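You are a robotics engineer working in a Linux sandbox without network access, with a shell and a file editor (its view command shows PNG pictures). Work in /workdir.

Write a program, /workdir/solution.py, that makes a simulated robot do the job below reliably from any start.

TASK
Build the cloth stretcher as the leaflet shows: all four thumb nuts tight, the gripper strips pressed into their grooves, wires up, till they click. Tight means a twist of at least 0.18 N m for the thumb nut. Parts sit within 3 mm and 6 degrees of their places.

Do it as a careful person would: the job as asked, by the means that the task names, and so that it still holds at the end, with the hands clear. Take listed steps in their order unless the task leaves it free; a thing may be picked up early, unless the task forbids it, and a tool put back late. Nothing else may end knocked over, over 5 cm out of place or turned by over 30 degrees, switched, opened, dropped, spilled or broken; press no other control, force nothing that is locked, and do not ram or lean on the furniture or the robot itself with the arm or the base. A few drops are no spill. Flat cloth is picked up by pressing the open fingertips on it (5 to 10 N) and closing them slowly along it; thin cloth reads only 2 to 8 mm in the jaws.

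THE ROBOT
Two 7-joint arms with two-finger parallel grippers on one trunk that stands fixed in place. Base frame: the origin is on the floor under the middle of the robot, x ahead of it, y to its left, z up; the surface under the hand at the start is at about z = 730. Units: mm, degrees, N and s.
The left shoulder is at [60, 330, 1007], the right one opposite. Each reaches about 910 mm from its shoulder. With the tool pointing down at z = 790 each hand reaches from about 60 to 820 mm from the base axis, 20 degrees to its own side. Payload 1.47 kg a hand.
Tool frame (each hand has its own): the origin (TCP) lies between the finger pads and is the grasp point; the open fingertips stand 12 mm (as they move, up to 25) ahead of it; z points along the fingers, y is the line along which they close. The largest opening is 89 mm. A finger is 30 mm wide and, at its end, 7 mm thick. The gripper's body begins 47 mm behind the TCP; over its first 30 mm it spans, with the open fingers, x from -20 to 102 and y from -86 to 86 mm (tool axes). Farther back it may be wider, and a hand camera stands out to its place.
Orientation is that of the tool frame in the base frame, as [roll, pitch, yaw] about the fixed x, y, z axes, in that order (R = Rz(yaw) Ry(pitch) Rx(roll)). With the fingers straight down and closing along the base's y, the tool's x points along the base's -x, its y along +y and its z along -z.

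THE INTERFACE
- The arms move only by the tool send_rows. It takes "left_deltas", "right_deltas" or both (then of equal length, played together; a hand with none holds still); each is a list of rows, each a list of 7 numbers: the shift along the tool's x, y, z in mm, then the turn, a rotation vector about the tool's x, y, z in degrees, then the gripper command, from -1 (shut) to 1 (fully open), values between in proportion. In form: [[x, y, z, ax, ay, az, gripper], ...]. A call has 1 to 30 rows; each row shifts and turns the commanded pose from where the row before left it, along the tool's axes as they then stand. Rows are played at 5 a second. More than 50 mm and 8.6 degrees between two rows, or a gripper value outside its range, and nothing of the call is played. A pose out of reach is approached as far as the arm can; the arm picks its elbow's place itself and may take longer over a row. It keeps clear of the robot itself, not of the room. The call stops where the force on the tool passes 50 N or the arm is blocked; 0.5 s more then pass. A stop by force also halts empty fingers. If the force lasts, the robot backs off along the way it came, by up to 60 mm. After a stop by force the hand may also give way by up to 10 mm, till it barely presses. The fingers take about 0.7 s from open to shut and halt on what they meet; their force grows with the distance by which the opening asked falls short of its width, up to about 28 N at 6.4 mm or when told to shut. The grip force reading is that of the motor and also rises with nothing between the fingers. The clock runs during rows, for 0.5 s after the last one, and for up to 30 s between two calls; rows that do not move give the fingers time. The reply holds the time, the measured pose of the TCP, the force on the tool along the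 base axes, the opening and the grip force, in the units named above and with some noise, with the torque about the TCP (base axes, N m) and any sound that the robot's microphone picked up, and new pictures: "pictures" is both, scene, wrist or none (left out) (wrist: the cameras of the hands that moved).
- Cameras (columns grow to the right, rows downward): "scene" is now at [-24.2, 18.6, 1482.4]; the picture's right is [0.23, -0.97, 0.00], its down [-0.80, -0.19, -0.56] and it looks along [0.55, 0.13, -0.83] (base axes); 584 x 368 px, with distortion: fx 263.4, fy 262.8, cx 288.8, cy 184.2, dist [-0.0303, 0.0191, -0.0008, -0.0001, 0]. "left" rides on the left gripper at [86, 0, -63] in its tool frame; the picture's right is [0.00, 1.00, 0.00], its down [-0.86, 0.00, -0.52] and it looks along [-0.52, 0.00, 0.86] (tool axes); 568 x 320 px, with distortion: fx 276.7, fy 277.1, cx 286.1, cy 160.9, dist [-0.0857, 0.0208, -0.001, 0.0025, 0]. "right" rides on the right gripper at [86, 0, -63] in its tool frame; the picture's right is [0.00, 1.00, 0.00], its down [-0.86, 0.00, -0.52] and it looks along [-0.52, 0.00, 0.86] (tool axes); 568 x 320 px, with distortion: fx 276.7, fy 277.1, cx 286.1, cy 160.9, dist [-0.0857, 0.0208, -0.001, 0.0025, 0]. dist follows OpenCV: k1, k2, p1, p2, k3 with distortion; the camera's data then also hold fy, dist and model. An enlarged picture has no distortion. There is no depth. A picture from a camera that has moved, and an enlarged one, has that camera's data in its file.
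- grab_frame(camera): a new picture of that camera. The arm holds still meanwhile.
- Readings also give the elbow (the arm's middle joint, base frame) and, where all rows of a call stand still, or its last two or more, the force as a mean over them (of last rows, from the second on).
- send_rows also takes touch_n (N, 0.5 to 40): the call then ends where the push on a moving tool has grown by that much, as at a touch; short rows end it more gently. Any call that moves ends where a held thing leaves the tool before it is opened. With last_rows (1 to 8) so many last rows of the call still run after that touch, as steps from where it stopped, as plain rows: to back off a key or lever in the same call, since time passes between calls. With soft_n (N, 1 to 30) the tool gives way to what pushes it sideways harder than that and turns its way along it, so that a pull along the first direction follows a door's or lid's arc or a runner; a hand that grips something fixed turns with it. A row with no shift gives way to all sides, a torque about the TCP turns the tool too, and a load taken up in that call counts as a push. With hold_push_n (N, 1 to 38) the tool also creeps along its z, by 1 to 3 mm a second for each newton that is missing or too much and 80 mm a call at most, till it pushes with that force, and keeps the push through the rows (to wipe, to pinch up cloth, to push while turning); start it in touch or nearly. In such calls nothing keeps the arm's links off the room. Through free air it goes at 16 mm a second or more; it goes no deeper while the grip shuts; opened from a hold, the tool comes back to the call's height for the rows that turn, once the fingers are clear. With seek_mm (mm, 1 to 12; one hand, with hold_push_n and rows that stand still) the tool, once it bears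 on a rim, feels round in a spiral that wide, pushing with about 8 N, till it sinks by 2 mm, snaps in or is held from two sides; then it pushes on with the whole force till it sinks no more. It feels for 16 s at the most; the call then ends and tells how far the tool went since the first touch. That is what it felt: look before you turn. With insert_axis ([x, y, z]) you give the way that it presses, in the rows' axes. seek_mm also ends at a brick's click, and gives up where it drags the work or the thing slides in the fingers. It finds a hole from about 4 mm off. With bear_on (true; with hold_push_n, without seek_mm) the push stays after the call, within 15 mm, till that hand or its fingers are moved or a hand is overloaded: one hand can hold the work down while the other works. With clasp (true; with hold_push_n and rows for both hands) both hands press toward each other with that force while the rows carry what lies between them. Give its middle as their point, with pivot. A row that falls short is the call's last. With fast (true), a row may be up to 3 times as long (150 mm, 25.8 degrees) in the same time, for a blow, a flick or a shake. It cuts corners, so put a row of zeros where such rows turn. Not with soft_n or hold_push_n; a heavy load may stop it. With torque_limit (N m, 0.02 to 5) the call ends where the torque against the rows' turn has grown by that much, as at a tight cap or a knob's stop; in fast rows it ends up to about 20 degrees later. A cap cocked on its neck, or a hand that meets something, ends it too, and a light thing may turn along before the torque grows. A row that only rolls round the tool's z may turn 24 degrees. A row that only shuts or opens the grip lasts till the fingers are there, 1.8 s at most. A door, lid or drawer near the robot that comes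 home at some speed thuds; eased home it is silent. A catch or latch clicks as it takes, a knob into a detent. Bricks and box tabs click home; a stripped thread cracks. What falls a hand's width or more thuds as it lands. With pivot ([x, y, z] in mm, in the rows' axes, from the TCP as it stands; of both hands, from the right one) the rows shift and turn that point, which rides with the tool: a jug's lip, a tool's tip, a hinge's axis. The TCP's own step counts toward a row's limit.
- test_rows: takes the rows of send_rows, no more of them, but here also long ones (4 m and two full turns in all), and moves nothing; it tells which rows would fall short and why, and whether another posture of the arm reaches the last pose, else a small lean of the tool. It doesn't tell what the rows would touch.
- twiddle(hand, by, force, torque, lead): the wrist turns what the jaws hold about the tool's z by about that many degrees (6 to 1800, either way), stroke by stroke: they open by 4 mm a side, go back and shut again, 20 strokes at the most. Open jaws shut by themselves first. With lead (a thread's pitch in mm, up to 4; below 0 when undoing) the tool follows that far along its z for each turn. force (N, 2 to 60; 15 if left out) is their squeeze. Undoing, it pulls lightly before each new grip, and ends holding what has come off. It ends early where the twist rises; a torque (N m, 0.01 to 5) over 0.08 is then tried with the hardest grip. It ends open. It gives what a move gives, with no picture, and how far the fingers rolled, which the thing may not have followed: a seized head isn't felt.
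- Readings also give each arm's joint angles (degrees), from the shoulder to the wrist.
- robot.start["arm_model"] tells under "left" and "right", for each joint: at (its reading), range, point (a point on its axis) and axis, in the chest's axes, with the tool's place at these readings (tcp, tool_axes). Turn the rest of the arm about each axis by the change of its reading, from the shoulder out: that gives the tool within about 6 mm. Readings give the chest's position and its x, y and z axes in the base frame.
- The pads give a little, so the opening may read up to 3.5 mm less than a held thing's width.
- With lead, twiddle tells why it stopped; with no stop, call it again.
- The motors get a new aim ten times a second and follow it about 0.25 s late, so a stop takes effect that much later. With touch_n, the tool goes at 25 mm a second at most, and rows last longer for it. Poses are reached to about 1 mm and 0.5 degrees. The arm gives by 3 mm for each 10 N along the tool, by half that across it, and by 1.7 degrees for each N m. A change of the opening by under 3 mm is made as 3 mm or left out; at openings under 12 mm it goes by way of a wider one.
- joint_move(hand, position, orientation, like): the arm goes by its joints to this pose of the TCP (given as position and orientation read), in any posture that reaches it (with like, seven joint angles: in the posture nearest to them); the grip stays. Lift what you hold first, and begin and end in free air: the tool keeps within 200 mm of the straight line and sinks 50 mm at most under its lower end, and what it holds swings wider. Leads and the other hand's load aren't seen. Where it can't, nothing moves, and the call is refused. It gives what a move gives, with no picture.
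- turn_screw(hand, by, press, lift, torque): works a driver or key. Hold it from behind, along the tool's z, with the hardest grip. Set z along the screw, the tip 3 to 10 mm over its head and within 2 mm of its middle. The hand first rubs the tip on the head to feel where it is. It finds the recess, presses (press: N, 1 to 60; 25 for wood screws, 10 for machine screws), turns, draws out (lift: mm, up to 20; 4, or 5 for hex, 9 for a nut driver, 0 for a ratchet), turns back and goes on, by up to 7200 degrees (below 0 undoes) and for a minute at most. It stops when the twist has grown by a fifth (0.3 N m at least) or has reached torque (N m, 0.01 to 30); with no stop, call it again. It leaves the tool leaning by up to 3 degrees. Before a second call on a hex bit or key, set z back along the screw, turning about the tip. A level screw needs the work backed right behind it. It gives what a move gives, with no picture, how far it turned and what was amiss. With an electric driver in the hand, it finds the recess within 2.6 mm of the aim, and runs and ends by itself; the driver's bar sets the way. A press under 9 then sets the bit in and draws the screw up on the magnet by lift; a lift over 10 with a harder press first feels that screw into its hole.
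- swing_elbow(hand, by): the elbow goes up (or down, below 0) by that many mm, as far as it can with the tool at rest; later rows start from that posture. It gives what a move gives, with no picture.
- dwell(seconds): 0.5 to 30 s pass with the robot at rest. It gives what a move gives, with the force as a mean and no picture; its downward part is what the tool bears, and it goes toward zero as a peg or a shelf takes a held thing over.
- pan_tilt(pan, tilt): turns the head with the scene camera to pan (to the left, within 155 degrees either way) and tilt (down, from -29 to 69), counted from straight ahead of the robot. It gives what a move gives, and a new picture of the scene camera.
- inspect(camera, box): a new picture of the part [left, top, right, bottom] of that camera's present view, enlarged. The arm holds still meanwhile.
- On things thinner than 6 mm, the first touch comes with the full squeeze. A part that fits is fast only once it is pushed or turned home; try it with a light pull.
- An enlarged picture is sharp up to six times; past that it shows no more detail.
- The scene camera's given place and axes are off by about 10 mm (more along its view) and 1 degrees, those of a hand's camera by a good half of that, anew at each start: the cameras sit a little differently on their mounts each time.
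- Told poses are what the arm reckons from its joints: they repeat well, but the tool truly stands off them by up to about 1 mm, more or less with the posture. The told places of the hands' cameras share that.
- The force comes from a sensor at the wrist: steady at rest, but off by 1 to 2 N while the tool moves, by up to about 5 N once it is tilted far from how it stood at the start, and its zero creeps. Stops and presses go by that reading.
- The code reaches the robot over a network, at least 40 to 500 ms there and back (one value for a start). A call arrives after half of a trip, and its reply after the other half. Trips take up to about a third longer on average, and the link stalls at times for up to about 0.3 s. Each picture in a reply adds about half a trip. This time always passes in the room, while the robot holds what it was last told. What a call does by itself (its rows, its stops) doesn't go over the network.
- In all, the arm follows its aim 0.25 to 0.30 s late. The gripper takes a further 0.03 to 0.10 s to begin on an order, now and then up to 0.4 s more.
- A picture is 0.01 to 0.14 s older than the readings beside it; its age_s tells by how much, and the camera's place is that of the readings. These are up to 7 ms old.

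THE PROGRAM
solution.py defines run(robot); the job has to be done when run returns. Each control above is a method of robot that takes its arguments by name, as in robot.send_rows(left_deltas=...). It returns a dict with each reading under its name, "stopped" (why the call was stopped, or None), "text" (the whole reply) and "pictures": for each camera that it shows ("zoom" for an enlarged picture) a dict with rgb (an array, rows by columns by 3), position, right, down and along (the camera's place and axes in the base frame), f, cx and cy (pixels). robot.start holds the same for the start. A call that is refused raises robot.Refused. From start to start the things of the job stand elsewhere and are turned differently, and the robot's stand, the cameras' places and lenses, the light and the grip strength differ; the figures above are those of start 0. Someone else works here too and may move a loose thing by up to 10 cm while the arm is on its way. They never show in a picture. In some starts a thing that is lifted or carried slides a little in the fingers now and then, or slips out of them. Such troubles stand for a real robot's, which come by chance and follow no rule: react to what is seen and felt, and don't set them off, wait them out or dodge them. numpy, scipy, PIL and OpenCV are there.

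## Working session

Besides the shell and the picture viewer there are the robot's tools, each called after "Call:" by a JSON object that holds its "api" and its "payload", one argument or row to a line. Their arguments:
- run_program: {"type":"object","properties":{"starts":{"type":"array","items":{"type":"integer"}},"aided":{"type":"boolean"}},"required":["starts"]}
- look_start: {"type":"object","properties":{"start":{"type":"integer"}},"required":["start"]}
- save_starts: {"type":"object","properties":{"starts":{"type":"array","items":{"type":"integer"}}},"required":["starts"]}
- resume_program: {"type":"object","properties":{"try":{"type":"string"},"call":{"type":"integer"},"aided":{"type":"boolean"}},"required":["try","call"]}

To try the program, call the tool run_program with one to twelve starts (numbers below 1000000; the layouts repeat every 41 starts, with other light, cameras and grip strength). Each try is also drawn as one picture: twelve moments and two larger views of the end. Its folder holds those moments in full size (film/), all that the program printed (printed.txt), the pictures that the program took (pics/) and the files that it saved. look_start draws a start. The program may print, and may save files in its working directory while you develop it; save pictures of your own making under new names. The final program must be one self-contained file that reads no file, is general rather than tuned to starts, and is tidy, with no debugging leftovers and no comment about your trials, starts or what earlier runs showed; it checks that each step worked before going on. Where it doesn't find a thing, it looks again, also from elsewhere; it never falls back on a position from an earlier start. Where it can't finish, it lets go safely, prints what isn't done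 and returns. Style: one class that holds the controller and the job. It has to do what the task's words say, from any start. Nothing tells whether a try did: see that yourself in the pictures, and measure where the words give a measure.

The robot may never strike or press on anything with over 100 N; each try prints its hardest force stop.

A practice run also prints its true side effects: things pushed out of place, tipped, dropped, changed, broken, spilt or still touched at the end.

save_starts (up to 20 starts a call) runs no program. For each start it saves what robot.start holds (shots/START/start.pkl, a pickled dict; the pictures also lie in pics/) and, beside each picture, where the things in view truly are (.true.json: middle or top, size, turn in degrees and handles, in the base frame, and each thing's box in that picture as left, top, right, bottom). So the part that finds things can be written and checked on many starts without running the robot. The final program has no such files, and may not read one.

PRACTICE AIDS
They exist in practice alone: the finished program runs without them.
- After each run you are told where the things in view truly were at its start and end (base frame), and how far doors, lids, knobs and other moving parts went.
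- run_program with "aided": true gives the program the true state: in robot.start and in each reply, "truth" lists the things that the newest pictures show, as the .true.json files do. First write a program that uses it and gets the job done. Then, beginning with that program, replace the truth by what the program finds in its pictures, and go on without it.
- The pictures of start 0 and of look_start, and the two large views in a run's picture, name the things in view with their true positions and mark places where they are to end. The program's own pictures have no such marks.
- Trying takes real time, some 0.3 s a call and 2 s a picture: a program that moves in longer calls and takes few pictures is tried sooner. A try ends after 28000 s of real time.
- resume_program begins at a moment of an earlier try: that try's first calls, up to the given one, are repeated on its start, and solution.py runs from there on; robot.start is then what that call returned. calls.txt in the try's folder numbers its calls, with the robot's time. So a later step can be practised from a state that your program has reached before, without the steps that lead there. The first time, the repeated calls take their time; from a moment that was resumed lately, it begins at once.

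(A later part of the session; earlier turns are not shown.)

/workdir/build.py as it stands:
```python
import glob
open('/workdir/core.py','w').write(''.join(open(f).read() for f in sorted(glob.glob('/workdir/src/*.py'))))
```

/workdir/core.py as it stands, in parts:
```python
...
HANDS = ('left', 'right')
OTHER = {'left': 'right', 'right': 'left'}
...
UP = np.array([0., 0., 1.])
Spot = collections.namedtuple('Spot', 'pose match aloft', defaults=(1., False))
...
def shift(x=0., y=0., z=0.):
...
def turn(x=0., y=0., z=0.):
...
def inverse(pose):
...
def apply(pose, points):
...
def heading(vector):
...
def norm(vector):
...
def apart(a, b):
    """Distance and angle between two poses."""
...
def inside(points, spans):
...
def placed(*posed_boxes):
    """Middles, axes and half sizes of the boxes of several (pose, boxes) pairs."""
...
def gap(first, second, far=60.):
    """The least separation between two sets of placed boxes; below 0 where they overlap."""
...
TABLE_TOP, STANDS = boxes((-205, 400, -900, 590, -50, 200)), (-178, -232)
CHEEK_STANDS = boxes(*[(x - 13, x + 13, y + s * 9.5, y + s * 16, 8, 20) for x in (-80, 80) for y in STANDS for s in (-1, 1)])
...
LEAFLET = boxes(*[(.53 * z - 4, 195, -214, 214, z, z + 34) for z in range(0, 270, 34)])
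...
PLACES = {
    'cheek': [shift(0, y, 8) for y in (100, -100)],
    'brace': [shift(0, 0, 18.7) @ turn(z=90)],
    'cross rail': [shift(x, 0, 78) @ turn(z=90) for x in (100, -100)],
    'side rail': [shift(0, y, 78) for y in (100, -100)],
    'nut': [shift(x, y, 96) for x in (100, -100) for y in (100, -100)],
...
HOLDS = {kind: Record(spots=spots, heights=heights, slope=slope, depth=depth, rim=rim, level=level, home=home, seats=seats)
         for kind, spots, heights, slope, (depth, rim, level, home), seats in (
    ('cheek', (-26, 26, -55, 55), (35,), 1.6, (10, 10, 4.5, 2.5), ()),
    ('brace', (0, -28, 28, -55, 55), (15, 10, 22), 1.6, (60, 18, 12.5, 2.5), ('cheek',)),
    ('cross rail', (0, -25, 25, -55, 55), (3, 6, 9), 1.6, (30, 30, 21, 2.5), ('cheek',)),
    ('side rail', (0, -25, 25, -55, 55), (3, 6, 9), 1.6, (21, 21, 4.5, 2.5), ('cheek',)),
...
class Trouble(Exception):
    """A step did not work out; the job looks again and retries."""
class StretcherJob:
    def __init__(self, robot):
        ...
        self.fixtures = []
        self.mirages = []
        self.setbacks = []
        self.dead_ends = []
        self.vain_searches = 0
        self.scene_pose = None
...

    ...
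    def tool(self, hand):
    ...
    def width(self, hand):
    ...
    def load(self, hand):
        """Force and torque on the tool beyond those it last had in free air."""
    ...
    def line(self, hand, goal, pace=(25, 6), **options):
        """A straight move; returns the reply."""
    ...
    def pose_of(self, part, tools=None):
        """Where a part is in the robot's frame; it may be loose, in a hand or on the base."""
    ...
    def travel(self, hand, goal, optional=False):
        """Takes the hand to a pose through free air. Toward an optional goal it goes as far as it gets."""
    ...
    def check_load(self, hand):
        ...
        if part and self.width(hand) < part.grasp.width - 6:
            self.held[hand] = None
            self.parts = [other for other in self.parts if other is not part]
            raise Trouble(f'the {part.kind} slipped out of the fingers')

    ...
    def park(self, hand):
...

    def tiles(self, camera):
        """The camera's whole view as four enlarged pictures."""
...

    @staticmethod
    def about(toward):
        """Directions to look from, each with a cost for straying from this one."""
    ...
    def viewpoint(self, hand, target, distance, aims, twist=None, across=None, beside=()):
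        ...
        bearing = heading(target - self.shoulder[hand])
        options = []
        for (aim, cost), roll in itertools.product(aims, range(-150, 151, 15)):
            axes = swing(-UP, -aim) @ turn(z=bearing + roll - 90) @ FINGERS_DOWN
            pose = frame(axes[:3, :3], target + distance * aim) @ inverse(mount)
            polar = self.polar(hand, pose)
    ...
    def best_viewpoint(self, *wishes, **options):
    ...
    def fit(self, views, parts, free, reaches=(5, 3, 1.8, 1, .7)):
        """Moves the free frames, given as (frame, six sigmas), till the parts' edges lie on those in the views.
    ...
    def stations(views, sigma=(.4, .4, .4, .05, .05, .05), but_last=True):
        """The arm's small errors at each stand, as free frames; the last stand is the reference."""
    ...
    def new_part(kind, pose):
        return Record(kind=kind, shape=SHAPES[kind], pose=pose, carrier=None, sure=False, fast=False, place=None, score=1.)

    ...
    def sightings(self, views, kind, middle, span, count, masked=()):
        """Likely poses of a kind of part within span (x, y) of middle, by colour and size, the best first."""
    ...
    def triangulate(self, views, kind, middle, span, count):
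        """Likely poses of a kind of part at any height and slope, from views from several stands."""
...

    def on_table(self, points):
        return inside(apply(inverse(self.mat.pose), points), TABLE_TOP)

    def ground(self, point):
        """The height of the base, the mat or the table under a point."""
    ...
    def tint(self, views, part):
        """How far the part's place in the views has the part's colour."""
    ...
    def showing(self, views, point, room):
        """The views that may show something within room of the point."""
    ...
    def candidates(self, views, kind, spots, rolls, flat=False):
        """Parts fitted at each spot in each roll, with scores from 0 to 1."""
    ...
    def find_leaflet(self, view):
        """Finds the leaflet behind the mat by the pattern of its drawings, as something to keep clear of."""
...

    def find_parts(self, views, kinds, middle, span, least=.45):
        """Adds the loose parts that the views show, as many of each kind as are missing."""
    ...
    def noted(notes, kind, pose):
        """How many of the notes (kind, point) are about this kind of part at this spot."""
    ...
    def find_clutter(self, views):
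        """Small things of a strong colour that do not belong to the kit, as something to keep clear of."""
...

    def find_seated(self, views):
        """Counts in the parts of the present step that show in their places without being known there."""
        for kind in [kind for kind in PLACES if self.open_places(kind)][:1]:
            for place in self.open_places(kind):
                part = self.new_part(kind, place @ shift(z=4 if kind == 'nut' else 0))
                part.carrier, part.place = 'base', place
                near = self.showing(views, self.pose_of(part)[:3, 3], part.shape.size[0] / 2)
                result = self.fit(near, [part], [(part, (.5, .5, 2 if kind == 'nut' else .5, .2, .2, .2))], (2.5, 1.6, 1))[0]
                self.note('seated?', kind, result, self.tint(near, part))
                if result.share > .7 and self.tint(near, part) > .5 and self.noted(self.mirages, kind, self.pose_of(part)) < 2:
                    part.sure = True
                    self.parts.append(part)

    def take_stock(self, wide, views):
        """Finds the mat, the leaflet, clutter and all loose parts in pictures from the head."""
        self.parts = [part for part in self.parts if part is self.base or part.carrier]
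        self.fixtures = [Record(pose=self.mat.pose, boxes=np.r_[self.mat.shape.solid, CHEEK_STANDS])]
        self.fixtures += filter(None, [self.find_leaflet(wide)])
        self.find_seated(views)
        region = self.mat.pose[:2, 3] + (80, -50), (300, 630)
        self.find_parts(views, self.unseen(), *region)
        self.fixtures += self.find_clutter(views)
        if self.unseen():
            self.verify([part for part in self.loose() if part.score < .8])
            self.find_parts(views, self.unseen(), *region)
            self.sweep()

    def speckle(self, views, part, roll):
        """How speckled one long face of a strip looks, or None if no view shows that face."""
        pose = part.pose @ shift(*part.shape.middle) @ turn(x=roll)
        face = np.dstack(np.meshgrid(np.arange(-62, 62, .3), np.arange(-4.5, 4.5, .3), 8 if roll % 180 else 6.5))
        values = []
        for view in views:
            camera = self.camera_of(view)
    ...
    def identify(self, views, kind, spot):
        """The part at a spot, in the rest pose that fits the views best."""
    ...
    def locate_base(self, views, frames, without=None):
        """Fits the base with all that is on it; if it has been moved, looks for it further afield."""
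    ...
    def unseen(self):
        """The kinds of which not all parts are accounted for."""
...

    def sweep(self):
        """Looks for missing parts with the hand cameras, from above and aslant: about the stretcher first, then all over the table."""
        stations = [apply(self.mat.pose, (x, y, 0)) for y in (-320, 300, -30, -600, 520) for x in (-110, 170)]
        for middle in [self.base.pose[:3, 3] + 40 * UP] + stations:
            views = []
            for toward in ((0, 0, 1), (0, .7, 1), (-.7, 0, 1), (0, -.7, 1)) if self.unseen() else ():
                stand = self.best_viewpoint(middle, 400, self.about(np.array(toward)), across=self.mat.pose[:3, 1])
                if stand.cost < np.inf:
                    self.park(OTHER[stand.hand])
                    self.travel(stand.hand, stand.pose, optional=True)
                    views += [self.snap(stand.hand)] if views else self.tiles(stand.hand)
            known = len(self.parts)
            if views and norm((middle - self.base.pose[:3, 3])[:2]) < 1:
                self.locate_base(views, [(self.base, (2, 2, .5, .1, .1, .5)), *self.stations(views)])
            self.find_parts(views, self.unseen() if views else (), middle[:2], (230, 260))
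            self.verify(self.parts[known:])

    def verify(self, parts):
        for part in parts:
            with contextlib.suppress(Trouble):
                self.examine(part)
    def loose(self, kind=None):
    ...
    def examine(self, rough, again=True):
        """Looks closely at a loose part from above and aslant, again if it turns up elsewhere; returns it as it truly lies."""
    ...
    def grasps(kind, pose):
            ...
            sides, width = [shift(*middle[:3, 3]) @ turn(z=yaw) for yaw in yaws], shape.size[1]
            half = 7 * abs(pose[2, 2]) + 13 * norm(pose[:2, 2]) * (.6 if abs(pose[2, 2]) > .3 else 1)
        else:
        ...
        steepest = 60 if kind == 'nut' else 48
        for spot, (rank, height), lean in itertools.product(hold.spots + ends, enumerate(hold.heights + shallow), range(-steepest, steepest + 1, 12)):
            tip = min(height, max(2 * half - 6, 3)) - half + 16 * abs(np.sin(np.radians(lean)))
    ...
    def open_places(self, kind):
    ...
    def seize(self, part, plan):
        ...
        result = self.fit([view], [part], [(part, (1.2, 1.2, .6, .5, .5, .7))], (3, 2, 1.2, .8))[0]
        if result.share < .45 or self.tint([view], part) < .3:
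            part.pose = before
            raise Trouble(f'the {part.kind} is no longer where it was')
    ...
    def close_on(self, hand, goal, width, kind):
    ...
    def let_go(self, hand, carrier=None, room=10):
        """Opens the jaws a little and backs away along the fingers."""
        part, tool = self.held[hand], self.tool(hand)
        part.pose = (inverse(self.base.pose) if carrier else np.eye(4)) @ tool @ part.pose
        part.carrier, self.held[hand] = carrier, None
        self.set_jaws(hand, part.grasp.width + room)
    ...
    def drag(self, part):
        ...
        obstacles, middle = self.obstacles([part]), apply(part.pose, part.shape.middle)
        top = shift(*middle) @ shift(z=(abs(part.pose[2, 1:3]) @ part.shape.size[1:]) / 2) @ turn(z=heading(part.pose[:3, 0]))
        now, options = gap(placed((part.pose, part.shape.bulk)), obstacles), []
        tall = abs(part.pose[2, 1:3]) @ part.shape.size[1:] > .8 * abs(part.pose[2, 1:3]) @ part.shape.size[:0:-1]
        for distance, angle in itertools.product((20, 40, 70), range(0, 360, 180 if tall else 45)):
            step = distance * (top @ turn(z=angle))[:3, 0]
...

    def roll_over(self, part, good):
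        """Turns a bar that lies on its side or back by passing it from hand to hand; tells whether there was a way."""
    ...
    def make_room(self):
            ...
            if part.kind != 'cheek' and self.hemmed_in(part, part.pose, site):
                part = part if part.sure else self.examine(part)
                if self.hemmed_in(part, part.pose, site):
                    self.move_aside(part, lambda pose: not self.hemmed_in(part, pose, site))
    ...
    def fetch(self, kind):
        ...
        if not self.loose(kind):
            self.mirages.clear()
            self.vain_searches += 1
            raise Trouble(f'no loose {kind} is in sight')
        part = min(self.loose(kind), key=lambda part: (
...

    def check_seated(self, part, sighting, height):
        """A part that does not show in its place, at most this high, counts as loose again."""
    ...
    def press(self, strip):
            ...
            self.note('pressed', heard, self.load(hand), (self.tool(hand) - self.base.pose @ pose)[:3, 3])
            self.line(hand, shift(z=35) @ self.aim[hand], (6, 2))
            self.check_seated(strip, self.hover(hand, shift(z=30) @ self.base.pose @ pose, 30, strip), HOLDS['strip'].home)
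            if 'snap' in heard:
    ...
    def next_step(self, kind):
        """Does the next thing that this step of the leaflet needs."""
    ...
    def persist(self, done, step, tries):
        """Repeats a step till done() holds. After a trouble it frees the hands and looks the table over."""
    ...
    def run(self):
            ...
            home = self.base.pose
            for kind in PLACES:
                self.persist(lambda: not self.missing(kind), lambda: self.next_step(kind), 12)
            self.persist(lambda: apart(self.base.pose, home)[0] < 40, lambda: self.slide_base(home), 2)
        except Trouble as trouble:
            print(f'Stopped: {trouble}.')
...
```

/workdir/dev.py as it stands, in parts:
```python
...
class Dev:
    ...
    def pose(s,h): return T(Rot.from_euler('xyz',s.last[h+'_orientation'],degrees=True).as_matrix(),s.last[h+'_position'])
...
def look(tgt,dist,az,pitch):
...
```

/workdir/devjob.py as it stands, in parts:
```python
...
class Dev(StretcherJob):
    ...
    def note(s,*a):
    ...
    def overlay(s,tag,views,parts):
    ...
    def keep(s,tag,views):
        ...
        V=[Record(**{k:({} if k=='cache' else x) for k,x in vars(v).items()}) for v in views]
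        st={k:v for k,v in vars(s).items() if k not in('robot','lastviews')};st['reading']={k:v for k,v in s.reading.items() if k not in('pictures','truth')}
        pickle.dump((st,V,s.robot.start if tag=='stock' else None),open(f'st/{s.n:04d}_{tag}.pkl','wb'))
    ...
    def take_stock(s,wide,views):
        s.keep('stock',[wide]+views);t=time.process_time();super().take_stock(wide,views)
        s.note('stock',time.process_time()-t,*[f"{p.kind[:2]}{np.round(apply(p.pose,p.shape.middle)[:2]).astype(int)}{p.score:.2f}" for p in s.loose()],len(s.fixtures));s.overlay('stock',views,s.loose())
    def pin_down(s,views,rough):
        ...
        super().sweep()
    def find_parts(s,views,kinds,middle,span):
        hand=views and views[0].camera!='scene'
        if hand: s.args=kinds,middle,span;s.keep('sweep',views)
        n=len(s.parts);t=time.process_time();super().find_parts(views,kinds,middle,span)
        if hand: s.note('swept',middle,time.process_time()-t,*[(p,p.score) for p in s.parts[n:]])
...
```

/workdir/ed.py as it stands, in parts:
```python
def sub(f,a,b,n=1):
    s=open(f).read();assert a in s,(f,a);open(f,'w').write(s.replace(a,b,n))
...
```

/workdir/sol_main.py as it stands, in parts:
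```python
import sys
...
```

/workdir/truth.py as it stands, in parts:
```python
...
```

View /tmp/a.png

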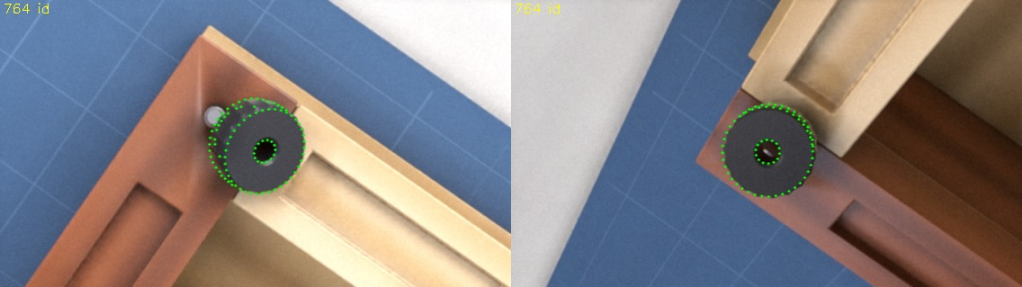

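```bash
cd /workdir; cat > e16.py <<'E'
from ed import *
# notes
sub(C,"        self.mirages = []\n","        self.mirages = []\n        self.misfits = []\n        self.releases = []\n")
sub(C,"""            self.held[hand] = None
            self.parts = [other""","""            self.held[hand] = None
            self.releases.append((part.kind, self.pose_of(part)[:3, 3]))
            self.parts = [other""")
sub(P,"""        part, tool = self.held[hand], self.tool(hand)
""","""        part, tool = self.held[hand], self.tool(hand)
        self.releases.append((part.kind, self.pose_of(part)[:3, 3]))
""")
sub(S,"sure=False, fast=False, place=None, score=1.)","sure=False, examined=False, fast=False, place=None, score=1.)")
# on_table with the leaflet
cut(F,"    def on_table(self, points):","    def ground(",'''    def leaflet(self):
        return [(fixture.pose, fixture.boxes) for fixture in self.fixtures if fixture.boxes is LEAFLET]

    def on_table(self, points):
        """Which points are over the table and not in the leaflet."""
        return np.all([inside(apply(inverse(self.mat.pose), points), TABLE_TOP),
                       *[~inside(apply(inverse(pose), points), spans + [[8, 0, 0], [0, 0, 0]]) for pose, spans in self.leaflet()]], axis=0)

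''')
cut(F,"    def find_parts(","    @staticmethod\n    def noted(",'''    def find_parts(self, views, kinds, middle, span, remembered=()):
        """Adds the loose parts that the views show, as many of each kind as are missing. Remembered ones go before doubtful ones."""
        for kind in kinds:
            missing = len(PLACES[kind]) - sum(part.kind == kind for part in self.parts)
            solids = [(self.pose_of(part), part.shape.solid) for part in self.parts if part.carrier not in HANDS]
            spots = self.sightings(views, kind, middle, span, missing + (10 if kind in ('strip', 'cheek') else 4), solids + self.leaflet())
            spots += [Spot(self.mat.pose @ shift(0, y)) for y in STANDS if kind == 'cheek']
            found = self.candidates(views, kind, spots, (0, 90, 25, -25) if kind == 'strip' else (0,))
            aloft = (self.identify(views, kind, spot) for spot in self.triangulate(views, kind, middle, span, missing + 4))
            found += itertools.islice((part for part in aloft if part.fit.share > .68 and part.score > .6), missing)
            found = [part for part in found if self.noted(self.mirages, kind, part.pose) < (2 if views[0].camera in HANDS else 1)
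                     and part.score > .45 and self.on_table(apply(part.pose, [part.shape.middle]))]
            for part in sorted(found + [part for part in remembered if part.kind == kind], key=self.doubt):
                if missing and gap(placed((part.pose, part.shape.solid)), placed(*solids)) > -5:
                    part.examined |= any(other.kind == kind and apart(other.pose, part.pose)[0] < 8 for other in remembered)
                    self.parts.append(part)
                    solids.append((part.pose, part.shape.solid))
                    missing -= 1

    @staticmethod
    def doubt(part):
        """Above 0 for a find that needs a closer look. A nut has few edges, so its colour match counts too."""
        return 0 if part.examined else .8 - part.score + (.45 - part.match) * (part.kind == 'nut')

''')
cut(F,"    def find_seated(","    def speckle(",'''    def find_seated(self, views):
        """Counts in the parts of the present step that left the fingers over their places and show in them."""
        for kind in [kind for kind in PLACES if self.open_places(kind)][:1]:
            for place in self.open_places(kind):
                part = self.new_part(kind, place @ shift(z=4 if kind == 'nut' else 0))
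                part.carrier, part.place, part.sure = 'base', place, True
                if self.noted(self.releases, kind, self.pose_of(part)) and self.noted(self.misfits, kind, self.pose_of(part)) < 2:
                    near = self.showing(views, self.pose_of(part)[:3, 3], part.shape.size[0] / 2)
                    result = self.fit(near, [part], [(part, (.5, .5, 2 if kind == 'nut' else .5, .2, .2, .2))], (2.5, 1.6, 1))[0]
                    self.note('seated?', kind, result, self.tint(near, part))
                    if result.share > .7 and self.tint(near, part) > .5:
                        self.parts.append(part)

    def take_stock(self, wide, views):
        """Finds the leaflet, clutter and all loose parts in pictures from the head, and checks the doubtful ones from near by."""
        remembered = [part for part in self.loose() if part.examined]
        for part in remembered:
            part.sure = False
        self.parts = [part for part in self.parts if part is self.base or part.carrier]
        self.fixtures = [Record(pose=self.mat.pose, boxes=np.r_[self.mat.shape.solid, CHEEK_STANDS])]
        self.fixtures += filter(None, [self.find_leaflet(wide)])
        self.find_seated(views)
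        region = self.mat.pose[:2, 3] + (80, -50), (300, 630)
        self.find_parts(views, self.unseen(), *region, remembered)
        self.fixtures += self.find_clutter(views)
        for _ in range(2):
            doubtful = [part for part in self.loose() if not part.examined and self.doubt(part) > 0]
            self.verify(doubtful)
            self.find_parts(views, self.unseen() if doubtful else (), *region)
        self.verify([part for part in self.loose() if not part.examined and self.doubt(part) > 0])
        self.sweep()

''')
cut(F,"    def sweep(self):","    def verify(",'''    def sweep(self):
        """Looks for missing parts with the hand cameras, from above and aslant: about the stretcher first, then all over the table."""
        last = self.releases[-1][1] if self.releases else self.base.pose[:3, 3]
        middles = sorted((apply(self.mat.pose, (x, y, 0)) for y in (-600, -320, -30, 300, 520) for x in (-110, 170)), key=lambda point: norm(point - last))
        for stage, middle in enumerate([self.base.pose[:3, 3] + 40 * UP] + middles):
            views = []
            for toward in ((0, 0, 1), (0, .7, 1), (-.7, 0, 1), (0, -.7, 1)) if self.unseen() else ():
                stand = self.best_viewpoint(middle, 400, self.about(np.array(toward)), across=self.mat.pose[:3, 1])
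                if stand.cost < np.inf:
                    self.park(OTHER[stand.hand])
                    self.travel(stand.hand, stand.pose, optional=True)
                    views += [self.snap(stand.hand)] if views else self.tiles(stand.hand)
            if views:
                if stage == 0:
                    self.locate_base(views, [(self.base, (2, 2, .5, .1, .1, .5)), *self.stations(views)])
                known = len(self.parts)
                self.find_parts(views, self.unseen(), middle[:2], (230, 260))
                self.verify(self.parts[known:])

''')
sub(F,"        part.sure = True\n        self.parts.append(part)\n        return self.examine","        part.sure = part.examined = True\n        self.parts.append(part)\n        return self.examine")
# grasps
sub(P,"""            half = 7 * abs(pose[2, 2])""","""            heights, half = hold.heights, 7 * abs(pose[2, 2])""")
sub(P,"""        options = []
        ends = (-.42 * shape.size[0], .42 * shape.size[0]) if shape.size[0] > 200 else ()
        shallow = (2 * half - 7,) if 2 * half > max(hold.heights) + 10 else ()
""","""            heights = (3, 6, 9) if roll % 180 else hold.heights
        options = []
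        ends = () if kind == 'nut' else (-.42 * shape.size[0], .42 * shape.size[0])
        shallow = (2 * half - 7,) if kind != 'nut' and 2 * half > max(heights) + 10 else ()
""")
sub(P,"enumerate(hold.heights + shallow)","enumerate(heights + shallow)")
sub(P,"""        if result.share < .45 or self.tint([view], part) < .3:
""","""        self.note('seize', result, self.tint([view], part))
        if result.share < .3 or result.share + self.tint([view], part) < .85:
""")
sub(P,"""        top = shift(*middle) @ shift(z=(abs(part.pose[2, 1:3]) @ part.shape.size[1:]) / 2) @ turn(z=heading(part.pose[:3, 0]))
""","""        height = abs(part.pose[2, 2]) * part.shape.size[2] + norm(part.pose[2, int(part.kind != 'nut'):2]) * part.shape.size[1]
        top = shift(*middle + height / 2 * UP) @ turn(z=heading(part.pose[:3, 0]))
""")
sub(P,"        tall = abs(part.pose[2, 1:3]) @ part.shape.size[1:] > .8 * abs(part.pose[2, 1:3]) @ part.shape.size[:0:-1]\n",
"        tall = part.kind != 'nut' and height > .8 * abs(part.pose[2, 1:3]) @ part.shape.size[:0:-1]\n")
sub(B,"""                part = part if part.sure else self.examine(part)
""","""                part = part if part.sure else self.examine(part)
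""")
cut(B,"    def check_seated(",None,'''    def check_seated(self, part, sighting):
        """Checks that a part shows in its place, and low enough."""
        ends = self.ends(part, part.place)
        self.note('confirm', sighting, ends)
        if sighting.share < .5 or ends[:, 2].max() > HOLDS[part.kind].home or abs(ends[:, :2]).max() > 2.5:
            self.unseat(part)

    def unseat(self, part):
        """A part that is not in its place counts as loose again."""
        part.pose, part.carrier, part.sure = self.pose_of(part), None, False
        self.misfits.append((part.kind, part.pose[:3, 3]))
        raise Trouble(f'the {part.kind} does not sit in its place')
''')
for f in (B,N,R):
    s=open(f).read()
    import re
    s=re.sub(r"(self\.check_seated\(.*), HOLDS\[(?:kind|'nut'|'strip')\]\.home\)",r"\1)",s);open(f,'w').write(s)
sub(B,"            self.mirages.clear()\n","            self.mirages.clear()\n            self.misfits.clear()\n")
sub(N,"""            self.line(hand, shift(z=35) @ self.aim[hand], (6, 2))
""","""            empty = 'snap' not in heard and self.load(hand)[2] < 10
            self.line(hand, shift(z=35) @ self.aim[hand], (6, 2))
            if empty:
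                self.unseat(strip)
""")
sub(R,"""            for kind in PLACES:
                self.persist(lambda: not self.missing(kind), lambda: self.next_step(kind), 12)
""","""            for kind in PLACES:
                for left in reversed(range(len(PLACES[kind]))):
                    self.persist(lambda: self.missing(kind) <= left, lambda: self.next_step(kind), 10)
""")
sub('/workdir/devjob.py',"def find_parts(s,views,kinds,middle,span):","def find_parts(s,views,kinds,middle,span,*a):")
sub('/workdir/devjob.py',"super().find_parts(views,kinds,middle,span)","super().find_parts(views,kinds,middle,span,*a)")
sub('/workdir/devjob.py',"{p.score:.2f}\"","{p.score:.2f}{'e'*p.examined}\"")
sub('/workdir/devjob.py',"    def roll_over(","""    def close_on(s,hand,goal,width,kind):
        try: super().close_on(hand,goal,width,kind)
        except Trouble: s.note('closed to',s.lastw);raise
    def set_jaws(s,hand,width):
        r=super().set_jaws(hand,width)
        if width==0: s.lastw=s.width(hand)
        return r
    def snap(s,*a,**k):
        v=super().snap(*a,**k);s.lastsnap=v;return v
    def seize(s,part,plan):
        try: super().seize(part,plan)
        except Trouble: s.overlay('seize',[s.lastsnap],[part]);raise
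    def roll_over(""")
sub('/workdir/devjob.py',"not in('robot','lastviews')","not in('robot','lastviews','lastsnap')")
E
python3 e16.py && python3 build.py && grep -n "check_seated" core.py | cut -c1-170; cat t19.py
```

```text
1967:        self.check_seated(part, self.sight(hand, part, place))
1970:    def check_seated(self, part, sighting):
1994:            self.check_seated(nut, self.hover(hand, around(hand, 24), width + 12, nut))
2020:            self.check_seated(strip, self.hover(hand, shift(z=30) @ self.base.pose @ pose, 0, strip))
2031:            self.check_seated(strip, self.hover(hand, shift(z=30) @ self.base.pose @ pose, 30, strip))
2052:            self.check_seated(part, self.hover(stand.hand, stand.pose, OPEN, part))
"""stock regression on the first stock pickle of each start"""
from ol import *
from truth import truth
import re,multiprocessing as mp
KIND={'side cheek':'cheek','brace':'brace','cross rail':'cross rail','side rail':'side rail','gripper strip':'strip','thumb nut':'nut'}
F={}
for d in sorted(glob.glob('runs/*_start*')):
    fs=sorted(glob.glob(d+'/st/*stock.pkl'));s=int(d.split('start')[1])
    if fs and int(d[5:8])>=22 and int(fs[0].split('/')[-1][:4])<70: F[s]=fs[0]
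def one(s):
    j,V=load(F[s]);j.note=lambda *a:0
    j.sweep=lambda:0;j.white={};j.colours(V[0])
    for v in V: v.station=V[0].station
    j.take_stock(V[0],V[1:]);out=[]
    T=[t for t in truth(s%41) if t['name'] in KIND];used=set()
    for t in T:
        c=[(norm(apply(p.pose,p.shape.middle)[:2]-t['centre'][:2]),id(p),p) for p in j.loose(KIND[t['name']])]
        if not c or min(c)[0]>15: out.append(f"MISS {t['name']}{t['centre']}")
        else:
            used.add(min(c)[1])
            if min(c)[0]>5 or min(c)[2].score<.6: out.append(f"{KIND[t['name']]} e{min(c)[0]:.0f} s{min(c)[2].score:.2f}")
    out+=[f"FALSE {p.kind}{apply(p.pose,p.shape.middle)[:2].round()}{p.score:.2f}" for p in j.loose() if id(p) not in used]
    return f"{s} {len(T)} fx{len(j.fixtures)} "+'; '.join(out)
if __name__=='__main__':
    cv2.setNumThreads(1)
    with mp.Pool(2) as P:
        for r in P.imap(one,[int(a) for a in sys.argv[1:]] or sorted(F)): print(r,flush=True)
```

```bash
cd /workdir; export OMP_NUM_THREADS=1 OPENBLAS_NUM_THREADS=1; python3 - <<'E'
s=open('t19.py').read()
s=s.replace("j.sweep=lambda:0;","j.sweep=lambda:0;j.verify=lambda p:0;j.releases=[];j.misfits=[];[setattr(p,'examined',False) for p in j.parts];")
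s=s.replace("if min(c)[0]>5 or min(c)[2].score<.6: out.append(f\"{KIND[t['name']]} e{min(c)[0]:.0f} s{min(c)[2].score:.2f}\")","if min(c)[0]>5 or j.doubt(min(c)[2])>0: out.append(f\"{KIND[t['name']]} e{min(c)[0]:.0f} s{min(c)[2].score:.2f}m{min(c)[2].match:.2f}\")")
s=s.replace("{p.score:.2f}\" for p in j.loose() if id(p)","{p.score:.2f}m{p.match:.2f}\" for p in j.loose() if id(p)")
open('t19.py','w').write(s)
E
timeout 550 python3 t19.py
```

```text
0 15 fx3 nut e8 s0.72m0.88; nut e7 s0.71m0.86
1 15 fx3 strip e6 s0.83m0.78
2 15 fx3 nut e7 s0.78m0.87; nut e10 s0.73m0.86
3 15 fx3 nut e6 s0.73m0.82; nut e8 s1.00m0.76; strip e5 s0.98m0.67
4 15 fx3 nut e5 s1.00m0.75; nut e6 s0.70m0.85; strip e3 s0.78m0.63
5 15 fx3 cross rail e6 s0.98m0.83; nut e10 s0.72m0.68; nut e10 s0.74m0.75
6 15 fx3 cross rail e6 s0.93m0.92; nut e8 s0.79m0.85
7 15 fx3 cross rail e6 s0.97m0.84; nut e6 s0.71m0.82; nut e8 s0.58m0.71
8 15 fx3 cross rail e6 s0.98m0.83; nut e6 s0.55m0.70; MISS gripper strip[210.0, -221.0, 738.0]; FALSE strip[ 206. -257.]0.50m0.60
9 15 fx3 cross rail e11 s0.98m0.82; nut e5 s0.74m0.76; nut e6 s1.00m0.86; MISS gripper strip[408.0, -191.0, 738.0]; FALSE strip[848. 372.]0.57m0.86
10 15 fx3 nut e13 s0.79m0.65; nut e8 s0.68m0.76; MISS thumb nut[755.0, -162.0, 745.0]; FALSE nut[421. 532.]0.53m0.52
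11 15 fx3 
12 15 fx3 nut e6 s0.76m0.78; strip e3 s0.69m0.52
13 15 fx3 cross rail e6 s0.99m0.80; nut e9 s1.00m0.73; nut e6 s1.00m0.81; nut e10 s0.69m0.81
14 15 fx3 
15 15 fx3 cross rail e10 s0.97m0.86; strip e1 s0.79m1.11
16 15 fx3 nut e8 s0.62m0.74
18 15 fx3 nut e9 s0.56m0.63; MISS gripper strip[310.0, -298.0, 738.0]; FALSE strip[ 300. -270.]0.75m0.62
19 15 fx3 nut e6 s0.74m0.83; nut e6 s1.00m0.71; nut e6 s1.00m0.70
41 15 fx3 nut e6 s0.73m0.88
42 15 fx3 nut e7 s0.64m0.86; nut e11 s0.62m0.69; nut e12 s0.61m0.70; strip e7 s0.74m0.80
46 15 fx3 nut e7 s1.00m0.77; nut e5 s0.73m0.84
49 15 fx3 cross rail e5 s0.97m0.83; nut e5 s0.68m0.88; MISS gripper strip[210.0, -221.0, 738.0]; FALSE strip[ 204. -206.]0.64m0.71
51 15 fx3 cross rail e6 s0.93m0.83; side rail e6 s0.95m0.78; side rail e5 s0.94m0.86; nut e8 s0.78m0.84; nut e12 s0.78m0.79; nut e8 s0.79m0.84; MISS thumb nut[755.0, -162.0, 745.0]; FALSE nut[564. 521.]0.80m0.54
54 15 fx3 side rail e6 s0.99m0.81; nut e11 s1.00m0.71; nut e6 s1.00m0.69; MISS thumb nut[594.0, -377.0, 737.0]; strip e1 s0.73m1.21; FALSE nut[460. 109.]0.52m0.64
55 15 fx3 nut e11 s0.70m0.80
56 15 fx3 cross rail e5 s0.99m0.87; nut e13 s0.61m0.67; strip e12 s0.84m0.69
58 15 fx3 nut e6 s1.00m0.70; nut e7 s1.00m0.78
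60 15 fx3 nut e7 s0.75m0.84; nut e5 s1.00m0.68
```

```bash
cd /workdir; sed -i 's/(.45 - part.match) \* (part.kind/(.65 - part.match) * (part.kind/' src/30_find.py; python3 build.py; cp sol_main.py solution.py
```

```text
(no output)
```

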